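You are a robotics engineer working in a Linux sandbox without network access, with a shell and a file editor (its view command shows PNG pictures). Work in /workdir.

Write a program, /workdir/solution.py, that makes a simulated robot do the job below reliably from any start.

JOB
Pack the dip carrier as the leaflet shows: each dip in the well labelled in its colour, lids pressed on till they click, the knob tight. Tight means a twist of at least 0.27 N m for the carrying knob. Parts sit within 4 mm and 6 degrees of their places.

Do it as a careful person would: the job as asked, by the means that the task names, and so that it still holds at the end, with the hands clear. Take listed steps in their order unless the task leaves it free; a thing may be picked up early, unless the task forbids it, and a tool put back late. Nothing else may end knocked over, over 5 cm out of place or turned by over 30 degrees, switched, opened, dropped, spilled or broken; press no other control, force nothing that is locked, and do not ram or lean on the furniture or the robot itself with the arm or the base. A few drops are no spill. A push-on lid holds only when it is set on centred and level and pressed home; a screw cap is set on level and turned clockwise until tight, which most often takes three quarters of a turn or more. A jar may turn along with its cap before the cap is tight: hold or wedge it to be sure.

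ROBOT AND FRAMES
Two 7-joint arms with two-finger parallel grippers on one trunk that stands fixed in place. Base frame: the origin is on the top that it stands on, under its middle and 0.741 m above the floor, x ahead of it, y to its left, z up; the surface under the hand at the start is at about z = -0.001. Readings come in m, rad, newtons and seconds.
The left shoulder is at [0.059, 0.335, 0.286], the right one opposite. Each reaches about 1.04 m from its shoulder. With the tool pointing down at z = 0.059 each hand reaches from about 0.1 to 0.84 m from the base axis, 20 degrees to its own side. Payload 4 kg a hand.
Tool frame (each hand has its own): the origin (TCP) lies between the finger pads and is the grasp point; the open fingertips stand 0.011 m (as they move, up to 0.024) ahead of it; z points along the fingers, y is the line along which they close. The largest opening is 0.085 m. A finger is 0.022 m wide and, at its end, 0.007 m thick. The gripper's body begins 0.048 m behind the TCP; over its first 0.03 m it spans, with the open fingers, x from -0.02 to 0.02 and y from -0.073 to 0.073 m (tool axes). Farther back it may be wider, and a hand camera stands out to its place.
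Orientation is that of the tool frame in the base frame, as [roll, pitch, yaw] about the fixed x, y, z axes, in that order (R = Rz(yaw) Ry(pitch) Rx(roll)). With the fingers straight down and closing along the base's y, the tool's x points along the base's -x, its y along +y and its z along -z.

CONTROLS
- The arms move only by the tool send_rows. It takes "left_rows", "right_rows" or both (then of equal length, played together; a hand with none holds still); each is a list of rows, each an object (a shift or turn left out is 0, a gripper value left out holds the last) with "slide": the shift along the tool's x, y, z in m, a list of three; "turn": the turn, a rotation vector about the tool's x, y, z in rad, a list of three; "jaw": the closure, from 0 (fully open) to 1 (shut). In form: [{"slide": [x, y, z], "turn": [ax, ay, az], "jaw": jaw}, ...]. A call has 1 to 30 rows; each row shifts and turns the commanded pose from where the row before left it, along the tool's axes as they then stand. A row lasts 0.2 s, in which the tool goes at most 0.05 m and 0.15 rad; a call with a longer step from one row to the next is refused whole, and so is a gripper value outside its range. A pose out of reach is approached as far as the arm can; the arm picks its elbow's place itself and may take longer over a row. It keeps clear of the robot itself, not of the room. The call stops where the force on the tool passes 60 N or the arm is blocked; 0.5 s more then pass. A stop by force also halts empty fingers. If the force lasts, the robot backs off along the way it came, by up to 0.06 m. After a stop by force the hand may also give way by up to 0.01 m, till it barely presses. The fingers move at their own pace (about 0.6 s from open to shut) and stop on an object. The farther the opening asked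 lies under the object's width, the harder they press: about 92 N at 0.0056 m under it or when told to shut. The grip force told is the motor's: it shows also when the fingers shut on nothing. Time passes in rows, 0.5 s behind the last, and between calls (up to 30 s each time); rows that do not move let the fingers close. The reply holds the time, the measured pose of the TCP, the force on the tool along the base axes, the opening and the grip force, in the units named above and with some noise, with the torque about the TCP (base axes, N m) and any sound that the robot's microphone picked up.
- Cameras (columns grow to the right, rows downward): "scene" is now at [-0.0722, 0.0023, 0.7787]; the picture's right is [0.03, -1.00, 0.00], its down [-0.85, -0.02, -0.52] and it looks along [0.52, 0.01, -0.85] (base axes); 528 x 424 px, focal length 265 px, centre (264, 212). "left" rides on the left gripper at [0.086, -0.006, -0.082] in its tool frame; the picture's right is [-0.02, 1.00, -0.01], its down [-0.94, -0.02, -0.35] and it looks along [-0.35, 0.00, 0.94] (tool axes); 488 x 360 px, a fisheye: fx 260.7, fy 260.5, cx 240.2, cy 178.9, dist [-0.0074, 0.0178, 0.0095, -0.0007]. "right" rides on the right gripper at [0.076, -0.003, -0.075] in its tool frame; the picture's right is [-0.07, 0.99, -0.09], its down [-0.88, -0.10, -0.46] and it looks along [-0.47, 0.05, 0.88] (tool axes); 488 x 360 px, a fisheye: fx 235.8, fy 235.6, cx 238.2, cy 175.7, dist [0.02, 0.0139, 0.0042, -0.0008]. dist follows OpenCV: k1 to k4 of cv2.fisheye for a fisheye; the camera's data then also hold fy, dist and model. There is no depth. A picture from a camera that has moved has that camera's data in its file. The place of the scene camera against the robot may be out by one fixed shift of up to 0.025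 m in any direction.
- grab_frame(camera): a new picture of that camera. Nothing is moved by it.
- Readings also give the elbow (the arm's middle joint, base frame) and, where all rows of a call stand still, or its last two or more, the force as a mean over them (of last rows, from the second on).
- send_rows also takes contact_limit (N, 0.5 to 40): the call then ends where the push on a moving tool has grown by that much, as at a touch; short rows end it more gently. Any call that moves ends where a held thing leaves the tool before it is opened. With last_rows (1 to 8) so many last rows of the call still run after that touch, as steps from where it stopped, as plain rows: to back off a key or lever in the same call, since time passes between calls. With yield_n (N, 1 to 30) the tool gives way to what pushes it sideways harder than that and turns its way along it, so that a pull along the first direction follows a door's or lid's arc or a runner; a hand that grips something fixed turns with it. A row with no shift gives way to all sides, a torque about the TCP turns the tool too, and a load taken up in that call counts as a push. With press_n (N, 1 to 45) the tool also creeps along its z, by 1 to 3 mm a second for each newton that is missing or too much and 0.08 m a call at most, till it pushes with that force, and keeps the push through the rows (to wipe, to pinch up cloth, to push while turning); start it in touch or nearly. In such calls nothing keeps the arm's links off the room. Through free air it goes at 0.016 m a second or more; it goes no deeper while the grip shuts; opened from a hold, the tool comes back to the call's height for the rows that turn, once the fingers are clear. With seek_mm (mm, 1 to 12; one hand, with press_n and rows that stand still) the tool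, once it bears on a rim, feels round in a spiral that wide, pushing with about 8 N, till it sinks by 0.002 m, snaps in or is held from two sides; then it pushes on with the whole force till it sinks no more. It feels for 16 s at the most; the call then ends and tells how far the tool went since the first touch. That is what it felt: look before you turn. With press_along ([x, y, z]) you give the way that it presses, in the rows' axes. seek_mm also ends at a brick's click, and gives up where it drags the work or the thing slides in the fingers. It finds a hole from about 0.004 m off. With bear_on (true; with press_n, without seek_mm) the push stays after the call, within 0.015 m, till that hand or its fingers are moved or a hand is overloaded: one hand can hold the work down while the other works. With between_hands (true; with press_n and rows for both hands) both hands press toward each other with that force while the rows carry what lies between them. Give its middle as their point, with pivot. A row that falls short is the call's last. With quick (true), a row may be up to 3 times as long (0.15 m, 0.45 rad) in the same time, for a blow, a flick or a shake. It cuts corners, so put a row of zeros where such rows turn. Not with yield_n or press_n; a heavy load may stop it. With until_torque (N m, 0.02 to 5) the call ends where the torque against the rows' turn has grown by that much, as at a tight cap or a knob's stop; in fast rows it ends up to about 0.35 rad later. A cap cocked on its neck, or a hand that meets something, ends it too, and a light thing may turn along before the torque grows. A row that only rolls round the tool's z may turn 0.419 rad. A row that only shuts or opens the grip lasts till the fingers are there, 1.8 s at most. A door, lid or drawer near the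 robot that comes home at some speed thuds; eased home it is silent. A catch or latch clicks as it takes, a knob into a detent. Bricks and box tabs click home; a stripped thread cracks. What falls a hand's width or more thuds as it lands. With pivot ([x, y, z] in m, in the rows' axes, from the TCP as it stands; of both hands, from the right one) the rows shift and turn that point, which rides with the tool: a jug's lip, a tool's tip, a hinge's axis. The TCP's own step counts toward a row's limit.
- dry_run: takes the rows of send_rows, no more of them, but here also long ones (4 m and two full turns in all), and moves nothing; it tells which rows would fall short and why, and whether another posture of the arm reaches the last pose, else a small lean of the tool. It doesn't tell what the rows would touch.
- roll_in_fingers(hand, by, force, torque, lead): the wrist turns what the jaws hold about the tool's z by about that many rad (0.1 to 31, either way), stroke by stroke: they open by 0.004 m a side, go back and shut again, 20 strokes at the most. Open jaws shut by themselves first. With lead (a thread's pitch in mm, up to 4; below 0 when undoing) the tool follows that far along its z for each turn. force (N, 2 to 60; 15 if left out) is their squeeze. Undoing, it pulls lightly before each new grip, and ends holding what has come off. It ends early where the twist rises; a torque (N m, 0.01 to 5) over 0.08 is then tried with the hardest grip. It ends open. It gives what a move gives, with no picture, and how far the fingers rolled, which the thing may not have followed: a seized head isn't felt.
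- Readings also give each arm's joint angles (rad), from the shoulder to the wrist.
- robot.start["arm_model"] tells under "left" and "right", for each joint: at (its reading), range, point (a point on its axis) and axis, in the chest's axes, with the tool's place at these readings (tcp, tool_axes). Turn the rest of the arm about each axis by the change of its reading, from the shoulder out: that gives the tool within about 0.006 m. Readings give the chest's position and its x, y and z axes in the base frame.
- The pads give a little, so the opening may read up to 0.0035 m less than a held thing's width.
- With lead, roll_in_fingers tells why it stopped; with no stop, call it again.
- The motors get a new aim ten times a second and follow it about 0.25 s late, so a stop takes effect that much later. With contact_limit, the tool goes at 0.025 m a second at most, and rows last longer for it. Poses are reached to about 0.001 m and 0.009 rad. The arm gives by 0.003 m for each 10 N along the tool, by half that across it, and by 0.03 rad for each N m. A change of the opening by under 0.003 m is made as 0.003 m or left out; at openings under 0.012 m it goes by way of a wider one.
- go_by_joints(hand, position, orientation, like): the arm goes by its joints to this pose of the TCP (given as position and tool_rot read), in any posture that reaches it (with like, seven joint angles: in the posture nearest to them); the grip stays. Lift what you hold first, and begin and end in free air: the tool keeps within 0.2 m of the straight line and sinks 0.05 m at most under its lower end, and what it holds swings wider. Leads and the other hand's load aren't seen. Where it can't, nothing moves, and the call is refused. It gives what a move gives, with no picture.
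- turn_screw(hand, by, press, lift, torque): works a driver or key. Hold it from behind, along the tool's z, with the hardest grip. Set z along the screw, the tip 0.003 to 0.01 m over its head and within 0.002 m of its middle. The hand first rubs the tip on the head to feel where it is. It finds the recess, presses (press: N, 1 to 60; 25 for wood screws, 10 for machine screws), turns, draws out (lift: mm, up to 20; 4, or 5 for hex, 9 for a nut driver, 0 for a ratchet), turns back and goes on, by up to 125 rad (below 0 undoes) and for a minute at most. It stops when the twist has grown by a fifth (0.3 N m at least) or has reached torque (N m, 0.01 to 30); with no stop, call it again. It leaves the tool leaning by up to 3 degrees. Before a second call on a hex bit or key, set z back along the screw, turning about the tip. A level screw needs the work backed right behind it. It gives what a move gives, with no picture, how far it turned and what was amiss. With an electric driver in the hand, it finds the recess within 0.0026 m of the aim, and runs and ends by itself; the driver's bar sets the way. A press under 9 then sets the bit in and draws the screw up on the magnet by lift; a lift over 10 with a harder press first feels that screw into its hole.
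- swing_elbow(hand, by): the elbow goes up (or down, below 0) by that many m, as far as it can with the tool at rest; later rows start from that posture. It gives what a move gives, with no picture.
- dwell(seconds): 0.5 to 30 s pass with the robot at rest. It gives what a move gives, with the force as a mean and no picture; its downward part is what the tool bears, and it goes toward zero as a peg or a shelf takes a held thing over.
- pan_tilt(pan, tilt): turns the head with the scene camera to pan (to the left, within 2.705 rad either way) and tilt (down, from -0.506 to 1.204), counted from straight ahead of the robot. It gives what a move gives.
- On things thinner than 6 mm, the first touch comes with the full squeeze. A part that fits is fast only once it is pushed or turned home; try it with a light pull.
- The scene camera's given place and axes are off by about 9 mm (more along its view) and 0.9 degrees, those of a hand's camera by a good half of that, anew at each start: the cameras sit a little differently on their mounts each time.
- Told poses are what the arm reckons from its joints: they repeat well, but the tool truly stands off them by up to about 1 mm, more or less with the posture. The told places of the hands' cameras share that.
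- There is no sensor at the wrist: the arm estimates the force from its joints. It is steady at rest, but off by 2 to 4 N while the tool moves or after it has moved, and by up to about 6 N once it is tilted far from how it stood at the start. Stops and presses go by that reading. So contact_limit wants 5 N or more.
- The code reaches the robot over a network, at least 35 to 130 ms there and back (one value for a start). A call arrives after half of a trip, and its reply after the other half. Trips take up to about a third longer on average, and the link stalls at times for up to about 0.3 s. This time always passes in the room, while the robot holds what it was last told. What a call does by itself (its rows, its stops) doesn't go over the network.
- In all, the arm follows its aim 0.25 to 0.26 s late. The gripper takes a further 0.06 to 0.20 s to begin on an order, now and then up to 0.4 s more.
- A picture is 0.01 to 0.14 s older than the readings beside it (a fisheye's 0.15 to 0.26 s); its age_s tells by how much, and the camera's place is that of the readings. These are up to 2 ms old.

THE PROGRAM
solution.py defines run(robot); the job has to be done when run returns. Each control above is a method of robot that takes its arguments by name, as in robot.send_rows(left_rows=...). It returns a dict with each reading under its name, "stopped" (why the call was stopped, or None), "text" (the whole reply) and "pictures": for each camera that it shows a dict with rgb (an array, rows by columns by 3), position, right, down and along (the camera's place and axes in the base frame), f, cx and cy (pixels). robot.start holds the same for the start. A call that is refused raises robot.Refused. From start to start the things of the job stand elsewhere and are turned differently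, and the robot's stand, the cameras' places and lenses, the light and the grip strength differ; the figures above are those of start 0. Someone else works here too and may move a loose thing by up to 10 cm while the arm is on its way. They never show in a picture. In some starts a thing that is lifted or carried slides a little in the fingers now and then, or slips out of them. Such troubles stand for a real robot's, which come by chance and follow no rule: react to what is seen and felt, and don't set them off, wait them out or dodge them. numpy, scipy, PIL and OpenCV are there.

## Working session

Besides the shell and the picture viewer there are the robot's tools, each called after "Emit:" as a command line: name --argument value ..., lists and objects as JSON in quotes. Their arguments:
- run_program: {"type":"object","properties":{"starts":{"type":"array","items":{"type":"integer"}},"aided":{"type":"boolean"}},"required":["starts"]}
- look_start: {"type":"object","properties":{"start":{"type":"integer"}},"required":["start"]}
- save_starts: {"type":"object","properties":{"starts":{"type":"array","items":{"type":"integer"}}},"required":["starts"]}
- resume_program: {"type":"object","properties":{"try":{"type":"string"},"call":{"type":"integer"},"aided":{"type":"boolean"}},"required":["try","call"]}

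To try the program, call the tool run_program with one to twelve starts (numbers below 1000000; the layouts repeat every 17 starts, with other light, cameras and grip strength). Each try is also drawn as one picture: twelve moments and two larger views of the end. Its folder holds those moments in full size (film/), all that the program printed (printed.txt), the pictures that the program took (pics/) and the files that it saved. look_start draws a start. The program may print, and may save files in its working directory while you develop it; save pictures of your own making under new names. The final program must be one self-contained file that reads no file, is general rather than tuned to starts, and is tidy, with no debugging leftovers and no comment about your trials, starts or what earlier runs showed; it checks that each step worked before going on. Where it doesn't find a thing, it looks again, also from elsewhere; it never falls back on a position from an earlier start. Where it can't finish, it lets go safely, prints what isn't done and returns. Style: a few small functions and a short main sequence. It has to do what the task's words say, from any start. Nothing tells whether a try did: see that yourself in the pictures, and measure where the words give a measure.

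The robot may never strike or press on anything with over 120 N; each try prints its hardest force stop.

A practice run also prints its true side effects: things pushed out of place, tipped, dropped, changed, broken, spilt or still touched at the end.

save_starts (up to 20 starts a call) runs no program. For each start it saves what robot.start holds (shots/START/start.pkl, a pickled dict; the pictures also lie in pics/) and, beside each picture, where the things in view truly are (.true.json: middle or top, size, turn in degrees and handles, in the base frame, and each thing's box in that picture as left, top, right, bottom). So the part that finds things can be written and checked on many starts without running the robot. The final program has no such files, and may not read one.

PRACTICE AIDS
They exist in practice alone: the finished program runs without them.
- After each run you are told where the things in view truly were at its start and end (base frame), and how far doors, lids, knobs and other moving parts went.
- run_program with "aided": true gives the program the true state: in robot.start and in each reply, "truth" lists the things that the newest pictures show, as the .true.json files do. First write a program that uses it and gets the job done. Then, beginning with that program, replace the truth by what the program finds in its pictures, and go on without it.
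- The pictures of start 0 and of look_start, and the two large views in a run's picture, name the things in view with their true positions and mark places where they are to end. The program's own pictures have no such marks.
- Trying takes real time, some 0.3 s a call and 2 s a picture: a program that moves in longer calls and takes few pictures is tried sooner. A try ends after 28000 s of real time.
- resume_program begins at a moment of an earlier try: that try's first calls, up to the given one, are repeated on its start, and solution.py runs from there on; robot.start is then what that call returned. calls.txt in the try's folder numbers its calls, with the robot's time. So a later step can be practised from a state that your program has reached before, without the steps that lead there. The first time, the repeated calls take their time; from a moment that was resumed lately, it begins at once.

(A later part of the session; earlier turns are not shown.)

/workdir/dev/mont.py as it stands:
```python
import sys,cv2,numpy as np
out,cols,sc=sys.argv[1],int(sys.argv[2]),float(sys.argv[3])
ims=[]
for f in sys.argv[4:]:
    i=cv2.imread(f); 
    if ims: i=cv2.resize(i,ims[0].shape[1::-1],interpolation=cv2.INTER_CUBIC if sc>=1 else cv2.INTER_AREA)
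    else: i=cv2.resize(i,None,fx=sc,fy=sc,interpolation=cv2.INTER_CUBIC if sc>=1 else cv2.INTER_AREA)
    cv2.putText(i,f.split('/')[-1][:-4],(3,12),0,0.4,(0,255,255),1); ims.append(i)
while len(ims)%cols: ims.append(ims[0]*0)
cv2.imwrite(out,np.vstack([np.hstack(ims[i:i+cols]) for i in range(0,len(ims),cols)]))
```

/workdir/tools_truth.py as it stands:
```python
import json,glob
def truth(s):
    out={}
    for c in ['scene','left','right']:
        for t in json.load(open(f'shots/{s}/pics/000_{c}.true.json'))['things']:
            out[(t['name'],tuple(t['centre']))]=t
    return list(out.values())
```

View /workdir/pics/m.png

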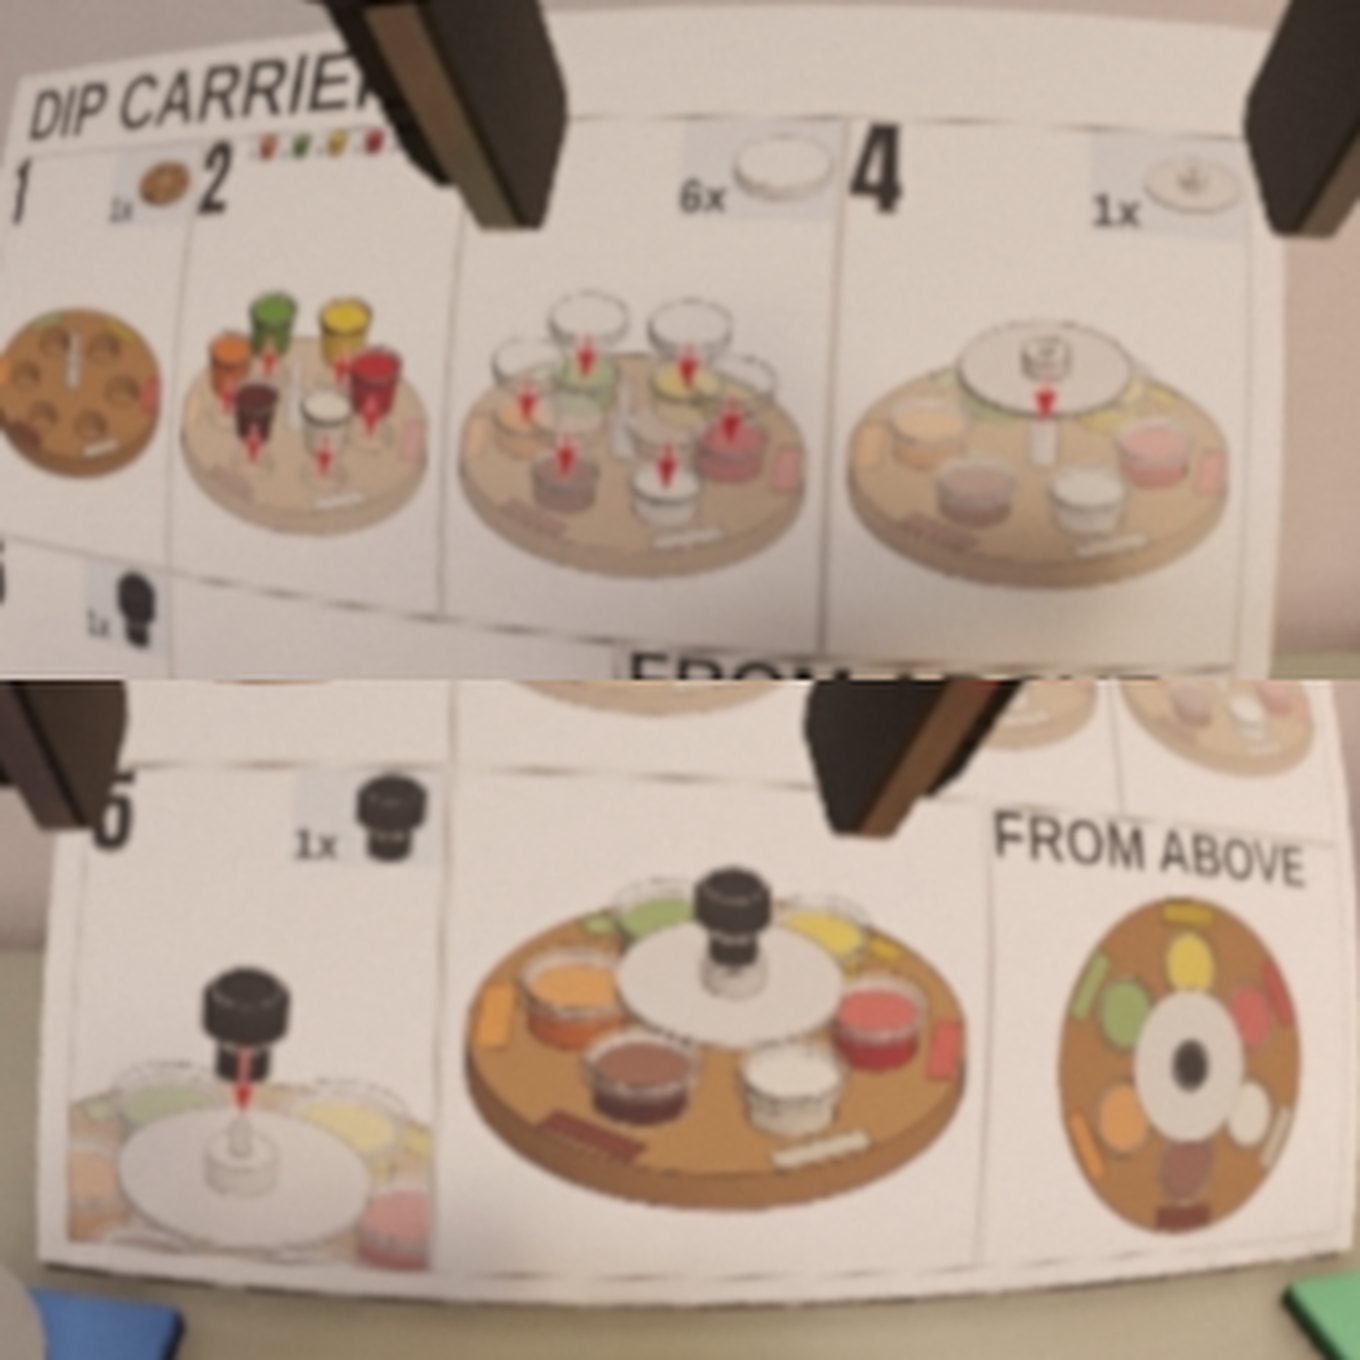

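View /workdir/runs/003_start1/film.png

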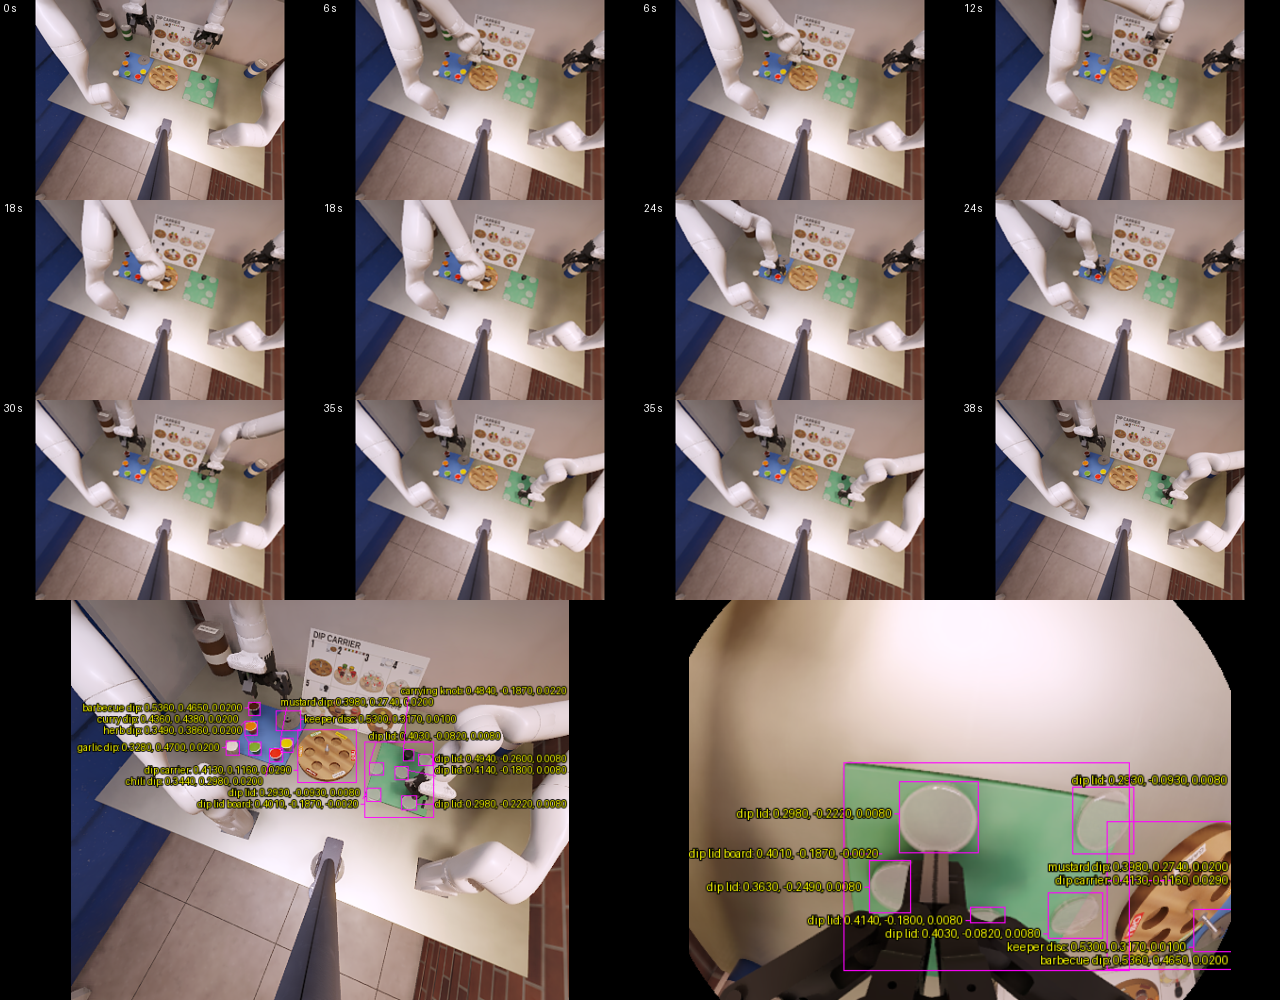

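Emit:
save_starts --starts '[17,18,19,20,21,22,23,24,25,26,27,28,29,30,31,32,33]'

```text
shots/17: start.pkl, pics/000_scene.true.json, pics/000_right.true.json, pics/000_left.true.json
shots/18: start.pkl, pics/000_scene.true.json, pics/000_right.true.json, pics/000_left.true.json
shots/19: start.pkl, pics/000_scene.true.json, pics/000_right.true.json, pics/000_left.true.json
shots/20: start.pkl, pics/000_scene.true.json, pics/000_right.true.json, pics/000_left.true.json
shots/21: start.pkl, pics/000_scene.true.json, pics/000_right.true.json, pics/000_left.true.json
shots/22: start.pkl, pics/000_scene.true.json, pics/000_right.true.json, pics/000_left.true.json
shots/23: start.pkl, pics/000_scene.true.json, pics/000_right.true.json, pics/000_left.true.json
shots/24: start.pkl, pics/000_scene.true.json, pics/000_right.true.json, pics/000_left.true.json
shots/25: start.pkl, pics/000_scene.true.json, pics/000_right.true.json, pics/000_left.true.json
shots/26: start.pkl, pics/000_scene.true.json, pics/000_right.true.json, pics/000_left.true.json
shots/27: start.pkl, pics/000_scene.true.json, pics/000_right.true.json, pics/000_left.true.json
shots/28: start.pkl, pics/000_scene.true.json, pics/000_right.true.json, pics/000_left.true.json
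shots/29: start.pkl, pics/000_scene.true.json, pics/000_right.true.json, pics/000_left.true.json
shots/30: start.pkl, pics/000_scene.true.json, pics/000_right.true.json, pics/000_left.true.json
shots/31: start.pkl, pics/000_scene.true.json, pics/000_right.true.json, pics/000_left.true.json
shots/32: start.pkl, pics/000_scene.true.json, pics/000_right.true.json, pics/000_left.true.json
shots/33: start.pkl, pics/000_scene.true.json, pics/000_right.true.json, pics/000_left.true.json
```

Emit:
save_starts --starts '[34,35,36,37,38,39,40,41,42,43,44,45,46,47,48,49,50]'

```text
shots/34: start.pkl, pics/000_scene.true.json, pics/000_right.true.json, pics/000_left.true.json
shots/35: start.pkl, pics/000_scene.true.json, pics/000_right.true.json, pics/000_left.true.json
shots/36: start.pkl, pics/000_scene.true.json, pics/000_right.true.json, pics/000_left.true.json
shots/37: start.pkl, pics/000_scene.true.json, pics/000_right.true.json, pics/000_left.true.json
shots/38: start.pkl, pics/000_scene.true.json, pics/000_right.true.json, pics/000_left.true.json
shots/39: start.pkl, pics/000_scene.true.json, pics/000_right.true.json, pics/000_left.true.json
shots/40: start.pkl, pics/000_scene.true.json, pics/000_right.true.json, pics/000_left.true.json
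shots/41: start.pkl, pics/000_scene.true.json, pics/000_right.true.json, pics/000_left.true.json
shots/42: start.pkl, pics/000_scene.true.json, pics/000_right.true.json, pics/000_left.true.json
shots/43: start.pkl, pics/000_scene.true.json, pics/000_right.true.json, pics/000_left.true.json
shots/44: start.pkl, pics/000_scene.true.json, pics/000_right.true.json, pics/000_left.true.json
shots/45: start.pkl, pics/000_scene.true.json, pics/000_right.true.json, pics/000_left.true.json
shots/46: start.pkl, pics/000_scene.true.json, pics/000_right.true.json, pics/000_left.true.json
shots/47: start.pkl, pics/000_scene.true.json, pics/000_right.true.json, pics/000_left.true.json
shots/48: start.pkl, pics/000_scene.true.json, pics/000_right.true.json, pics/000_left.true.json
shots/49: start.pkl, pics/000_scene.true.json, pics/000_right.true.json, pics/000_left.true.json
shots/50: start.pkl, pics/000_scene.true.json, pics/000_right.true.json, pics/000_left.true.json
```

```bash
cd /workdir; python3 -c "
from tools_truth import *
import numpy as np
for l in range(17):
  for s in (l,l+17,l+34):
    T=truth(s)
    c=[t for t in T if t['name']=='dip carrier'][0]
    P=[t for t in T if t['name'].endswith(' dip') or t['name']=='keeper disc']
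    Q=[t for t in T if t['name'] in('dip lid','carrying knob')]
    dl=[np.hypot(t['centre'][0]-.06,t['centre'][1]-.33) for t in P]
    dr=[np.hypot(t['centre'][0]-.06,t['centre'][1]+.33) for t in Q]
    A=P+Q+[c]
    gap=min(np.hypot(a['centre'][0]-b['centre'][0],a['centre'][1]-b['centre'][1])-a['size'][0]/2-b['size'][0]/2 for a in A for b in A if a is not b)
    print(s,c['centre'][:2],c['size'][0],c['yaw'],c['foot_top_z'][0],len(P),len(Q),'L %.2f-%.2f R %.2f-%.2f gap %.3f'%(min(dl),max(dl),min(dr),max(dr),gap),' '.join(t['name'][-3:]+str(t['tilt']) for t in A if t['tilt']))
"; python3 -c "import torch" ; python3 -c "import mujoco"; pip list 2>/dev/null | head -30
```

```text
0 [0.399, 0.028] 0.242 -76.0 -0.001 7 7 L 0.21-0.41 R 0.24-0.44 gap 0.018 lid16 lid19
17 [0.399, 0.028] 0.242 -76.0 -0.001 7 7 L 0.21-0.41 R 0.24-0.44 gap 0.018 lid16 lid19
34 [0.399, 0.028] 0.242 -76.0 -0.001 7 7 L 0.21-0.41 R 0.24-0.44 gap 0.018 lid16 lid19
1 [0.413, 0.116] 0.23 -109.0 -0.007 7 7 L 0.29-0.49 R 0.26-0.45 gap 0.012 
18 [0.413, 0.116] 0.23 -109.0 -0.007 7 7 L 0.29-0.49 R 0.26-0.45 gap 0.012 
35 [0.413, 0.116] 0.23 -109.0 -0.007 7 7 L 0.29-0.49 R 0.26-0.45 gap 0.012 
2 [0.262, 0.026] 0.261 -81.0 -0.003 7 7 L 0.11-0.33 R 0.12-0.32 gap -0.001 lid13
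19 [0.262, 0.026] 0.261 -81.0 -0.003 7 7 L 0.11-0.33 R 0.12-0.32 gap -0.000 lid13
36 [0.262, 0.026] 0.261 -81.0 -0.003 7 7 L 0.11-0.33 R 0.12-0.32 gap -0.001 lid13
3 [0.347, 0.028] 0.244 -86.0 -0.009 7 7 L 0.14-0.36 R 0.22-0.42 gap 0.016 
20 [0.347, 0.028] 0.244 -86.0 -0.009 7 7 L 0.14-0.36 R 0.22-0.42 gap 0.016 
37 [0.347, 0.028] 0.244 -86.0 -0.009 7 7 L 0.14-0.36 R 0.22-0.42 gap 0.016 
4 [0.384, 0.032] 0.249 103.0 -0.009 7 7 L 0.17-0.40 R 0.23-0.45 gap 0.018 dip19 lid12
21 [0.384, 0.032] 0.249 103.0 -0.009 7 7 L 0.17-0.40 R 0.23-0.45 gap 0.018 dip19 lid12
38 [0.384, 0.032] 0.249 103.0 -0.009 7 7 L 0.17-0.40 R 0.23-0.45 gap 0.018 dip19 lid12
5 [0.415, 0.02] 0.26 -89.0 -0.008 7 7 L 0.28-0.48 R 0.19-0.49 gap 0.015 dip18 lid15 lid10 lid15
22 [0.415, 0.019] 0.26 -89.0 -0.008 7 7 L 0.28-0.48 R 0.19-0.49 gap 0.016 dip14 lid15 lid10 lid15
39 [0.415, 0.02] 0.26 -89.0 -0.008 7 7 L 0.28-0.48 R 0.19-0.49 gap 0.015 dip18 lid15 lid10 lid15
6 [0.402, -0.029] 0.232 102.0 -0.007 7 7 L 0.26-0.45 R 0.22-0.48 gap 0.013 lid12
23 [0.402, -0.029] 0.232 102.0 -0.007 7 7 L 0.26-0.45 R 0.22-0.48 gap 0.013 lid12
40 [0.402, -0.03] 0.232 102.0 -0.007 7 7 L 0.26-0.45 R 0.22-0.48 gap 0.013 lid12
7 [0.419, 0.105] 0.238 -88.0 -0.007 7 7 L 0.26-0.49 R 0.28-0.50 gap 0.012 lid18
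24 [0.419, 0.105] 0.238 -88.0 -0.007 7 7 L 0.26-0.49 R 0.28-0.50 gap 0.012 lid18
41 [0.419, 0.105] 0.238 -88.0 -0.007 7 7 L 0.26-0.49 R 0.28-0.50 gap 0.012 lid18
8 [0.413, 0.044] 0.235 -70.0 -0.001 7 7 L 0.23-0.43 R 0.28-0.50 gap 0.018 
25 [0.413, 0.044] 0.235 -70.0 -0.001 7 7 L 0.23-0.43 R 0.28-0.50 gap 0.018 
42 [0.413, 0.044] 0.235 -70.0 -0.001 7 7 L 0.23-0.43 R 0.28-0.50 gap 0.018 
9 [0.398, -0.091] 0.254 -54.0 -0.001 7 7 L 0.16-0.38 R 0.46-0.73 gap 0.002 dip18
26 [0.398, -0.091] 0.254 -54.0 -0.001 7 7 L 0.16-0.38 R 0.46-0.73 gap 0.002 
43 [0.398, -0.091] 0.254 -54.0 -0.001 7 7 L 0.16-0.38 R 0.46-0.73 gap 0.002 dip18
10 [0.393, -0.01] 0.253 -92.0 -0.009 7 7 L 0.24-0.45 R 0.25-0.46 gap 0.017 
27 [0.393, -0.01] 0.253 -92.0 -0.009 7 7 L 0.24-0.45 R 0.25-0.46 gap 0.017 
44 [0.393, -0.01] 0.253 -92.0 -0.009 7 7 L 0.24-0.45 R 0.25-0.46 gap 0.017 
11 [0.423, 0.129] 0.262 -83.0 -0.009 7 7 L 0.23-0.42 R 0.29-0.56 gap 0.015 
28 [0.423, 0.129] 0.262 -83.0 -0.009 7 7 L 0.23-0.42 R 0.29-0.56 gap 0.015 
45 [0.423, 0.129] 0.262 -83.0 -0.009 7 7 L 0.23-0.42 R 0.29-0.56 gap 0.015 
12 [0.394, 0.228] 0.25 -4.0 -0.002 7 7 L 0.27-0.54 R 0.29-0.49 gap 0.013 
29 [0.394, 0.228] 0.25 -4.0 -0.002 7 7 L 0.27-0.54 R 0.29-0.49 gap 0.013 
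46 [0.394, 0.228] 0.25 -4.0 -0.002 7 7 L 0.27-0.54 R 0.29-0.49 gap 0.013 
13 [0.418, -0.108] 0.257 -48.0 -0.007 7 7 L 0.22-0.40 R 0.47-0.69 gap 0.017 lid16
30 [0.419, -0.108] 0.257 -48.0 -0.007 7 7 L 0.22-0.40 R 0.47-0.69 gap 0.016 lid16
47 [0.419, -0.108] 0.257 -48.0 -0.007 7 7 L 0.22-0.40 R 0.47-0.69 gap 0.016 lid16
14 [0.386, 0.044] 0.233 -76.0 -0.005 7 7 L 0.21-0.40 R 0.26-0.52 gap 0.011 lid15
31 [0.386, 0.044] 0.233 -76.0 -0.005 7 7 L 0.21-0.40 R 0.26-0.52 gap 0.011 lid15
48 [0.386, 0.044] 0.233 -76.0 -0.005 7 7 L 0.21-0.40 R 0.26-0.52 gap 0.011 lid15
15 [0.396, -0.021] 0.252 -84.0 -0.003 7 7 L 0.19-0.41 R 0.23-0.48 gap 0.016 lid13 lid15
32 [0.396, -0.022] 0.252 -84.0 -0.003 7 7 L 0.19-0.41 R 0.23-0.48 gap 0.016 lid13 lid15
49 [0.396, -0.022] 0.252 -84.0 -0.003 7 7 L 0.19-0.41 R 0.23-0.48 gap 0.016 lid13 lid15
16 [0.328, -0.062] 0.227 5.0 -0.001 7 7 L 0.24-0.42 R 0.14-0.35 gap 0.000 dip1 lid17 lid17 lid14
33 [0.328, -0.062] 0.227 5.0 -0.001 7 7 L 0.24-0.42 R 0.14-0.35 gap 0.000 lid17 lid17 lid14
50 [0.328, -0.062] 0.227 5.0 -0.001 7 7 L 0.24-0.42 R 0.14-0.35 gap 0.000 lid17 lid17 lid14Traceback (most recent call last):
  File "<string>", line 1, in <module>
    import torch
ModuleNotFoundError: No module named 'torch'
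```

```bash
cd /workdir; cat > dev/lib1.py <<'E'
import numpy as np, cv2, pickle, json
from scipy.spatial.transform import Rotation as Rot
np.set_printoptions(precision=4, suppress=True, linewidth=200)
FLIP = np.diag([1., -1., -1.]); UP = np.array([0, 0, 1.]); WRIST = 0.31
def rot(v): return Rot.from_rotvec(v).as_matrix()
def wrap(a): return (a + np.pi) % (2*np.pi) - np.pi
def tool_axes(heading, lean=(0, 0)):
    return rot(heading*UP) @ rot([lean[0], lean[1], 0]) @ FLIP
def split_axes(R):
    q = Rot.from_matrix(R @ FLIP).as_quat()
    heading = 2*np.arctan2(q[2], q[3])
    return heading, Rot.from_matrix(rot(-heading*UP) @ R @ FLIP).as_rotvec()[:2]
def flat(a): return np.array([np.cos(a), np.sin(a), 0.])
class Bot:
    def __init__(s, robot):
        s.r = robot; s.last = robot.start; s.views = []
    def sh(s, h): return np.array([0.06, 0.33 if h == 'left' else -0.33, 0.286])
    def pose(s, h):
        return np.array(s.last[h+'_position']), Rot.from_euler('xyz', s.last[h+'_tool_rot']).as_matrix()
    def az(s, h, p):
        d = p - s.sh(h); return np.arctan2(d[1], d[0])
    def coords(s, h, p, R):
        w = p - WRIST*R[:, 2] - s.sh(h); az = np.arctan2(w[1], w[0]); hd, lean = split_axes(R)
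        return np.array([np.hypot(w[0], w[1]), az, p[2], wrap(hd-az), *lean])
    def from_coords(s, h, c):
        R = tool_axes(c[1]+c[3], c[4:]); p = s.sh(h) + c[0]*flat(c[1]) + WRIST*R[:, 2]; p[2] = c[2]
        return p, R
    def follow(s, h, poses, jaw=None, rest=0, **kw):
        p0, R0 = s.pose(h); rows = []
        for p, R in poses:
            row = dict(slide=(R0.T @ (p-p0)).tolist(), turn=Rot.from_matrix(R0.T @ R).as_rotvec().tolist())
            if jaw is not None: row['jaw'] = jaw
            rows.append(row); p0, R0 = p, R
        rows += [{}]*rest
        for i in range(0, len(rows), 30):
            s.rows(h, rows[i:i+30], **kw)
            if s.last['stopped']: break
        p1, R1 = s.pose(h); e = np.linalg.norm(p1-p0); ea = Rot.from_matrix(R0.T@R1).magnitude()
        if not kw and (e > 0.002 or ea > 0.015): print('SHORT', h, e, ea, p0, s.last[h+'_joint angles'])
        return s.last
    def travel(s, h, p, R, **kw):
        a, b = s.coords(h, *s.pose(h)), s.coords(h, np.array(p, float), R)
        for n in range(1, 200):
            P = [s.from_coords(h, a+(b-a)*i/n) for i in range(n+1)]
            if all(np.linalg.norm(u[0]-v[0]) < 0.045 and Rot.from_matrix(u[1].T@v[1]).magnitude() < 0.145 for u, v in zip(P, P[1:])): break
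        return s.follow(h, P[1:], **kw)
    def move(s, h, p=None, R=None, step=0.04, **kw):
        p0, R0 = s.pose(h)
        p = p0 if p is None else np.array(p, float); R = R0 if R is None else R
        rv = Rot.from_matrix(R0.T @ R).as_rotvec()
        n = int(max(1, np.ceil(np.linalg.norm(p-p0)/step), np.ceil(np.linalg.norm(rv)/0.145)))
        return s.follow(h, [(p0+(p-p0)*i/n, R0@rot(rv*i/n)) for i in range(1, n+1)], **kw)
    def rows(s, h, rows, **kw):
        s.last = s.r.send_rows(**{h+'_rows': rows}, **kw); s.extra(); return s.last
    def extra(s):
        ex = [l for l in s.last['text'].split('\n') if not l.startswith(('time_s', 'left_', 'right_', 'chest', 'head'))]
        if ex or s.last['stopped']: print('  [%.1f]' % s.last['time_s'], s.last['stopped'], '|', ex)
    def state(s, h, tag=''):
        L = s.last; print(tag, 'p', L[h+'_position'], 'F', L[h+'_force'], 'T', L[h+'_ft_torque'], 'w', L[h+'_grip_width'], 'g', L[h+'_gripper_force'])
    def grab(s, h, tag=''):
        r = s.r.grab_frame(camera=h); v = dict(r['pictures'][h]); v['tag'] = tag; v['hand'] = h
        if h != 'scene': v['p'], v['R'] = s.pose(h); v['width'] = s.last[h+'_grip_width']; v['q'] = s.last[h+'_joint angles']
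        v['truth'] = r.get('truth'); s.views.append(v); return v
    def save(s): pickle.dump(s.views, open('views.pkl', 'wb'))
def things(r, name):
    return [t for t in r['truth'] if t['name'] == name]
E
cat > dev/e2.py <<'E'
def run(robot):
    b = Bot(robot)
    c = np.array(things(robot.start,'dip carrier')[0]['centre']); c[2]=0.015
    def park(h):
        a = 0.6 if h=='left' else -0.6
        b.travel(h, b.sh(h)*[1,1,0]+0.33*flat(a)+0.3*UP, tool_axes(a))
    for h in ('left','right'):
        b.move(h, b.pose(h)[0]*[1,1,0]+0.3*UP); park(h); print(b.last[h+'_joint angles'])
    for j in (0.1,0.2,0.3,0.4,0.5,0.6,0.7,0.8,0.9,1,0.5,0.3,0):
        b.rows('left',[{'jaw':j}]); print(j, b.last['left_grip_width'], b.last['left_gripper_force'],b.last['time_s'])
    for h in ('left','right'):
        az=b.az(h,c)
        for tw,lean,d in ((-2.4,(0,0),.2),(-2.4,(0,0),.11),(-1.6,(0,-.35),.13),(-1.2,(0,0),.11),(-0.8,(0,.3),.13),(0,(0,0),.11),(0.8,(0,-.35),.13),(1.2,(0,0),.11),(1.6,(0,.3),.13),(2.4,(0,0),.11),(2.4,(0,0),.2)):
            R=tool_axes(az+tw,lean)
            b.travel(h, c-d*R[:,2]-0.03*R[:,0], R, rest=2); b.grab(h,'cal'); print(tw, b.last[h+'_joint angles'], b.last[h+'_force'], b.last[h+'_ft_torque'])
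        park(h)
    b.save()
E
cat dev/lib1.py dev/e2.py > solution.py
```

```text
(no output)
```

Emit:
run_program --starts '[3]' --aided true

```text
start 3: the program ran to its end; ended at 86 s after 63 calls; force stops 0; side effects: none; picture: runs/006_start3/film.png
truly, at the start (base frame, m): dip carrier middle [0.347, 0.028, 0.029], turned -86.0 degrees; barbecue dip middle [0.196, 0.415, 0.018], turned 4.0 degrees; garlic dip middle [0.415, 0.388, 0.018], turned 89.0 degrees; chili dip middle [0.254, 0.239, 0.018], turned 54.0 degrees; mustard dip middle [0.2, 0.301, 0.018], turned 146.0 degrees; herb dip middle [0.321, 0.223, 0.018], turned 103.0 degrees; curry dip middle [0.31, 0.317, 0.018], turned -47.0 degrees; keeper disc middle [0.408, 0.264, 0.008], turned -127.0 degrees; dip lid middle [0.48, -0.305, 0.005], turned 138.0 degrees; dip lid middle [0.461, -0.198, 0.005], turned 110.0 degrees; dip lid middle [0.29, -0.385, 0.005], turned 15.0 degrees; dip lid middle [0.367, -0.201, 0.005], turned 16.0 degrees; dip lid middle [0.337, -0.298, 0.005], turned -45.0 degrees; dip lid middle [0.437, -0.372, 0.005], turned -7.0 degrees; carrying knob middle [0.257, -0.223, 0.02], turned 139.0 degrees; dip lid board middle [0.386, -0.269, -0.005], turned -83.0 degrees
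truly, at the end (base frame, m): dip carrier middle [0.347, 0.028, 0.029], turned -86.0 degrees; garlic dip middle [0.415, 0.388, 0.018], turned 89.0 degrees; chili dip middle [0.254, 0.239, 0.018], turned 54.0 degrees; mustard dip middle [0.2, 0.301, 0.018], turned 146.0 degrees; herb dip middle [0.321, 0.223, 0.018], turned 103.0 degrees; curry dip middle [0.31, 0.317, 0.018], turned -47.0 degrees; keeper disc middle [0.408, 0.264, 0.008], turned -127.0 degrees; dip lid middle [0.48, -0.305, 0.005], turned 138.0 degrees; dip lid middle [0.461, -0.198, 0.005], turned 110.0 degrees; dip lid middle [0.29, -0.385, 0.005], turned 15.0 degrees; dip lid middle [0.367, -0.201, 0.005], turned 16.0 degrees; dip lid middle [0.337, -0.298, 0.005], turned -45.0 degrees; dip lid middle [0.437, -0.372, 0.005], turned -7.0 degrees; carrying knob middle [0.257, -0.223, 0.02], turned 139.0 degrees; apple wood dust tin middle [0.58, 0.571, 0.05], turned -40.0 degrees; dip pot board middle [0.332, 0.312, -0.005], turned -84.0 degrees
 0.9] [-0.45, 0.01, 0.21]
  [50.6] None | ["left joints allow a turn about the tool's z of: [6.283, -1.571]"]
2.4 [1.337, 0.595, 0.712, 1.829, -0.489, 0.894, -1.981] [0.4, 1.3, -0.6] [-0.17, 0.0, 0.11]
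  [52.2] None | ["left joints allow a turn about the tool's z of: [6.283, -1.745]"]
2.4 [1.407, 0.48, 0.815, 1.682, -0.374, 1.148, -2.08] [-0.3, -0.1, 1.9] [0.02, 0.1, -0.05]
  [56.5] None | ["left joints allow a turn about the tool's z of: [2.967, -4.363]"]
  [60.9] None | ["right joints allow a turn about the tool's z of: [1.571, -6.283]"]
-2.4 [0.915, 0.492, -0.031, 1.517, 0.021, 1.136, -2.459] [-0.6, -0.9, 0.8] [0.15, -0.16, 0.09]
  [62.3] None | ["right joints allow a turn about the tool's z of: [1.571, -6.283]"]
-2.4 [0.897, 0.604, -0.052, 1.649, 0.033, 0.892, -2.47] [-0.4, -1.2, -0.2] [0.08, -0.03, 0.0]
  [64.7] None | ["right joints allow a turn about the tool's z of: [1.571, -5.934]"]
-1.6 [1.206, 0.656, -0.082, 1.613, 0.426, 1.058, -2.224] [0.1, 0.2, 0.7] [0.12, 0.03, 0.17]
  [66.5] None | ["right joints allow a turn about the tool's z of: [2.793, -5.411]"]
-1.2 [0.702, 0.576, -0.379, 1.761, 0.274, 0.852, -1.508] [0.9, -0.3, 0.0] [0.09, 0.02, 0.1]
  [68.2] None | ["right joints allow a turn about the tool's z of: [3.142, -4.712]"]
-0.8 [0.438, 0.77, -0.572, 1.424, 0.176, 1.255, -0.894] [-1.5, 0.0, 1.2] [0.03, -0.38, -0.02]
  [70.5] None | ["right joints allow a turn about the tool's z of: [4.189, -4.189]"]
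0 [0.414, 0.627, -0.721, 1.822, 0.524, 0.892, -0.483] [0.0, -1.2, 0.6] [0.27, 0.01, 0.1]
  [72.8] None | ["right joints allow a turn about the tool's z of: [5.061, -3.142]"]
0.8 [-0.22, 0.73, -1.126, 2.056, 0.661, 0.602, 0.452] [-0.6, -1.0, 0.2] [0.24, -0.05, -0.11]
  [74.7] None | ["right joints allow a turn about the tool's z of: [5.236, -2.793]"]
1.2 [0.211, 0.799, -1.033, 1.747, 0.78, 1.061, 0.571] [-0.4, -1.8, 0.0] [0.25, -0.04, 0.04]
  [76.5] None | ["right joints allow a turn about the tool's z of: [5.061, -2.618]"]
1.6 [0.536, 0.78, -0.97, 1.681, 0.934, 1.3, 0.686] [-0.4, -0.5, -0.8] [0.22, -0.07, 0.13]
  [78.6] None | ["right joints allow a turn about the tool's z of: [6.283, -1.571]"]
2.4 [0.213, 0.981, -1.232, 1.627, 0.969, 1.264, 1.655] [-0.9, -0.3, -0.2] [0.04, -0.16, 0.12]
  [80.2] None | ["right joints allow a turn about the tool's z of: [6.283, -1.571]"]
2.4 [0.192, 0.874, -1.333, 1.491, 0.846, 1.443, 1.747] [-0.6, -0.3, -0.5] [0.11, -0.15, 0.01]
  [86.5] None | ["right joints allow a turn about the tool's z of: [2.967, -4.363]"]
```

```bash
cd /workdir; grep -v "joints allow" runs/006_start3/printed.txt | head -30; sed -i "s/('time_s', 'left_', 'right_', 'chest', 'head')/('time_s', 'left_', 'right_', 'chest', 'head', 'left joints', 'right joints')/" dev/lib1.py; ls runs/006_start3;  python3 dev/mont.py pics/m.png 4 0.8 $(ls runs/006_start3/pics/*.png | tail -n +4 | awk 'NR%2==1')
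```

```text
[-0.564, 0.072, 0.045, 1.808, -0.007, 1.26, 0.016]
[-0.433, 0.068, 0.183, 1.81, -0.014, 1.264, 0.023]
0.1 0.0764 0.0 14.3
0.2 0.0683 0.1 15.3
0.3 0.0591 0.1 16.2
0.4 0.0512 0.1 17.2
0.5 0.0423 0.0 18.3
0.6 0.0344 0.0 19.3
0.7 0.0252 0.1 20.2
0.8 0.0171 0.0 21.2
0.9 0.0087 0.0 22.1
1 0.0 47.1 23.1
0.5 0.0423 0.0 24.2
0.3 0.0596 0.1 25.4
0 0.0851 0.0 26.5
SHORT left 0.003268306199541802 0.009709876223514389 [0.3769 0.0259 0.215 ] [0.195, 0.559, -0.885, 1.648, 0.461, 1.168, 2.018]
-2.4 [0.195, 0.559, -0.885, 1.648, 0.461, 1.168, 2.018] [-0.3, 2.8, 1.2] [-0.41, 0.17, -0.05]
-2.4 [0.246, 0.668, -0.794, 1.787, 0.583, 0.93, 1.918] [-0.8, 0.8, -1.6] [-0.15, -0.09, 0.01]
-1.6 [-0.072, 0.737, -0.77, 1.728, 0.185, 0.949, 1.716] [0.3, 0.6, -0.4] [-0.22, 0.14, 0.01]
-1.2 [0.429, 0.506, -0.429, 1.906, 0.288, 0.782, 0.998] [-0.6, 2.2, -0.1] [-0.33, 0.04, -0.06]
-0.8 [0.81, 0.627, -0.236, 1.592, 0.325, 1.213, 0.433] [1.2, 2.3, 0.1] [-0.28, 0.24, 0.02]
0 [0.716, 0.438, -0.119, 1.97, 0.07, 0.738, -0.066] [0.1, 0.5, 0.8] [-0.04, 0.07, 0.03]
0.8 [1.737, 0.401, 0.661, 2.225, 0.18, 0.442, -1.278] [0.8, 1.1, 0.2] [-0.28, 0.04, -0.19]
1.2 [1.189, 0.487, 0.429, 1.922, -0.274, 0.791, -0.997] [-0.1, 3.0, 1.2] [-0.51, 0.14, 0.02]
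1.6 [0.848, 0.503, 0.401, 1.845, -0.574, 1.007, -0.922] [-1.0, 2.1, 0.9] [-0.45, 0.01, 0.21]
2.4 [1.337, 0.595, 0.712, 1.829, -0.489, 0.894, -1.981] [0.4, 1.3, -0.6] [-0.17, 0.0, 0.11]
2.4 [1.407, 0.48, 0.815, 1.682, -0.374, 1.148, -2.08] [-0.3, -0.1, 1.9] [0.02, 0.1, -0.05]
-2.4 [0.915, 0.492, -0.031, 1.517, 0.021, 1.136, -2.459] [-0.6, -0.9, 0.8] [0.15, -0.16, 0.09]
-2.4 [0.897, 0.604, -0.052, 1.649, 0.033, 0.892, -2.47] [-0.4, -1.2, -0.2] [0.08, -0.03, 0.0]
-1.6 [1.206, 0.656, -0.082, 1.613, 0.426, 1.058, -2.224] [0.1, 0.2, 0.7] [0.12, 0.03, 0.17]
calls.txt
film
film.png
pics
printed.txt
solution.py
views.pkl
```

View /workdir/pics/m.png

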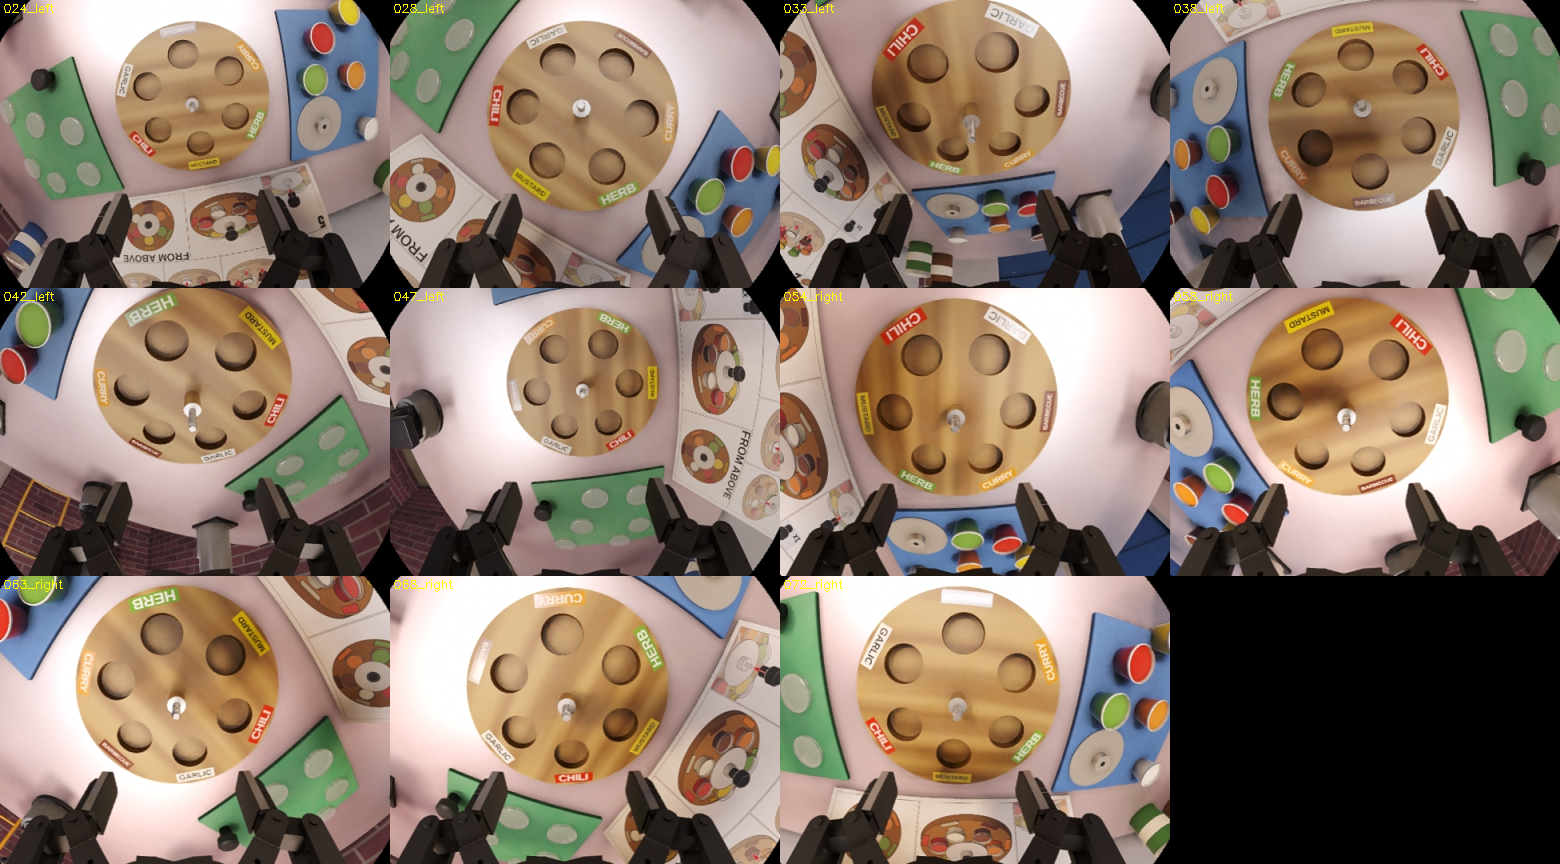

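```bash
cd /workdir; cat > dev/vis0.py <<'E'
import numpy as np, cv2, pickle
from scipy.spatial.transform import Rotation as Rot
from scipy.optimize import least_squares
np.set_printoptions(precision=4, suppress=True, linewidth=200)
UP = np.array([0, 0, 1.])
def rot(v): return Rot.from_rotvec(v).as_matrix()
def flat(a): return np.array([np.cos(a), np.sin(a), 0.])
class View:
    def __init__(s, pic, mount=None):
        s.d = pic; s.rgb = pic['rgb'].astype(np.float32)
        s.p0 = np.array(pic['position']); s.A0 = np.array([pic['right'], pic['down'], pic['along']]).T
        s.f = np.array([pic['f'], pic.get('fy', pic['f'])]); s.c = np.array([pic['cx'], pic['cy']]); s.k = pic.get('dist')
        s.mount(np.zeros(6) if mount is None else mount)
    def mount(s, m):
        s.p = s.p0 + s.A0 @ m[:3]; s.A = s.A0 @ rot(m[3:6]); s.fs = 1+m[6] if len(m) > 6 else 1; s.dc = m[7:9]*100 if len(m) > 7 else 0
    def project(s, X):
        q = (X - s.p) @ s.A
        if s.k is None: return q[..., :2]/q[..., 2:]*s.f + s.c
        r = np.hypot(q[..., 0], q[..., 1]) + 1e-12; t = np.arctan2(r, q[..., 2]); t2 = t*t
        d = t*(1+t2*(s.k[0]+t2*(s.k[1]+t2*(s.k[2]+t2*s.k[3]))))
        return q[..., :2]*(d/r)[..., None]*s.f*s.fs + s.c + s.dc
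    def sample(s, uv):
        return cv2.remap(s.rgb, uv.astype(np.float32), None, cv2.INTER_CUBIC)
    def top(s, c, half, res):
        g = np.arange(-half, half+res/2, res); X = np.stack(np.meshgrid(-g, -g, [0.], indexing='ij'), -1)[:, :, 0]+c
        return s.sample(s.project(X))
def ring(c, r, n=48, axis=UP, a=None):
    a = np.arange(n)*2*np.pi/n if a is None else a
    u = np.cross([0, 1., 0], axis); u /= np.linalg.norm(u); v = np.cross(axis, u)
    return c + r*(np.cos(a)[:, None]*u+np.sin(a)[:, None]*v)
def edges(v, P, reach):
    uv = v.project(P); t = np.roll(uv, -1, 0)-np.roll(uv, 1, 0); n = t[:, ::-1]*[1, -1]; n /= np.linalg.norm(n, axis=1)[:, None]
    o = np.arange(-reach-1, reach+1.01, 0.25)
    S = v.sample(uv[:, None]+o[None, :, None]*n[:, None]); G = np.linalg.norm(S[:, 6:]-S[:, :-6], axis=2); o = o[3:-3]
    i = G[:, 1:-1].argmax(1)+1; k = np.arange(len(i)); a, b, c = G[k, i-1], G[k, i], G[k, i+1]
    ok = (b >= a) & (b >= c) & (b > 8) & (uv > reach+2).all(1) & (uv < np.array([488, 360])-reach-3).all(1)
    off = o[i]+0.25*0.5*(a-c)/np.minimum(a-2*b+c, -1e-6)*ok
    return uv+off[:, None]*n, n, ok*np.minimum(b/30, 1)
def draw(v, rings, sc=2):
    im = cv2.resize(v.d['rgb'], None, fx=sc, fy=sc, interpolation=cv2.INTER_CUBIC)[..., ::-1].copy()
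    for P in rings:
        for u in (v.project(P)+0.5)*sc-0.5:
            x, y = np.round(u).astype(int)
            if 0 <= x < im.shape[1] and 0 <= y < im.shape[0]: im[y, x] = (255, 0, 255)
    return im
E
cat > dev/cal0.py <<'E'
import sys; sys.path.insert(0,'dev')
from vis0 import *
D=pickle.load(open(sys.argv[1]+'/views.pkl','rb'))
T=[t for t in D[0]['truth'] if t['name']=='dip carrier'][0]; print(T)
def model(x):
    c=x[:3]
    return [ring(c,x[4],120)]+[ring(c+x[5]*flat(x[3]+k*np.pi/3),x[6],32) for k in range(6)]
out={}
for h in ('left','right'):
  for nm in (9,7,6):
    V=[View(d) for d in D if d['hand']==h and d['tag']=='cal']
    s=T['size'][0]/.244
    x=np.r_[T['centre'][:2],T['foot_top_z'][0]+0.02*s,np.radians(T['yaw']+30),.122*s,.07*s,.0205*s,np.zeros(nm)]
    for reach in (12,8,5,3,2,2):
        for v in V: v.mount(x[7:])
        E=[[np.concatenate(z) for z in zip(*[edges(v,P,reach) for P in model(x)])] for v in V]
        def res(x):
            P=np.concatenate(model(x)); r=[]
            for v,(uv,n,w) in zip(V,E):
                v.mount(x[7:]); r.append(((v.project(P)-uv)*n).sum(1)*w)
            return np.concatenate(r)
        x=least_squares(res,x,loss='cauchy',f_scale=reach/5,x_scale=0.001).x
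    r=res(x).reshape(len(V),-1)
    print(h,x[:7],np.degrees(x[3]).round(1),x[7:], np.median(abs(r),1).round(2))
  out[h]=x
  if h=='left':
    cv2.imwrite('pics/m.png',np.vstack([np.hstack([v.top(x[:3],.135,.0006) for v in V[i:i+3]]) for i in (1,7)])[...,::-1])
pickle.dump(out,open(sys.argv[1]+'/cal.pkl','wb'))
E
time python3 dev/cal0.py runs/006_start3
```

```text
{'name': 'dip carrier', 'centre': [0.347, 0.028, 0.029], 'size': [0.244, 0.244, 0.077], 'yaw': -86.0, 'tilt': 0, 'foot_top_z': [-0.009, 0.067]}
left [ 0.347   0.0281  0.01   -0.9858  0.1208  0.0713  0.0221] -56.5 [-0.0002 -0.0001 -0.0036 -0.0069 -0.0011  0.0059  0.0042  0.0013  0.0111] [0.13 0.16 0.11 0.16 0.17 0.16 0.15 0.16 0.14 0.12 0.18]
left [ 0.347   0.0281  0.01   -0.9859  0.1209  0.0714  0.0221] -56.5 [-0.0002 -0.0002 -0.0035 -0.0028 -0.0016  0.006   0.0031] [0.13 0.16 0.11 0.17 0.18 0.16 0.15 0.17 0.15 0.12 0.18]
left [ 0.347   0.0281  0.0101 -0.986   0.1212  0.0715  0.0222] -56.5 [-0.0001 -0.0002 -0.0033 -0.0033 -0.0017  0.0061] [0.13 0.15 0.11 0.16 0.18 0.16 0.15 0.18 0.15 0.13 0.2 ]
right [ 0.347   0.0282  0.0096 -0.9789  0.1204  0.0711  0.022 ] -56.1 [ 0.0037 -0.0015 -0.0063  0.0034 -0.0067 -0.0015  0.0033 -0.0364  0.0098] [0.13 0.12 0.12 0.15 0.2  0.1  0.14 0.18 0.19 0.16 0.17]
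right [ 0.347   0.0282  0.0097 -0.9792  0.1207  0.0713  0.0221] -56.1 [ 0.0042 -0.0016 -0.0064  0.0067  0.0068 -0.0003  0.0013] [0.16 0.13 0.14 0.14 0.2  0.11 0.16 0.17 0.19 0.14 0.19]
right [ 0.347   0.0282  0.0097 -0.979   0.1208  0.0714  0.0221] -56.1 [ 0.0042 -0.0016 -0.0063  0.0065  0.0068 -0.0005] [0.16 0.13 0.13 0.14 0.19 0.11 0.15 0.18 0.19 0.14 0.19][ WARN:0@1.886] global loadsave.cpp:1063 imwrite_ Unsupported depth image for selected encoder is fallbacked to CV_8U.

real	0m3.673s
user	0m6.737s
sys	0m0.148s
```

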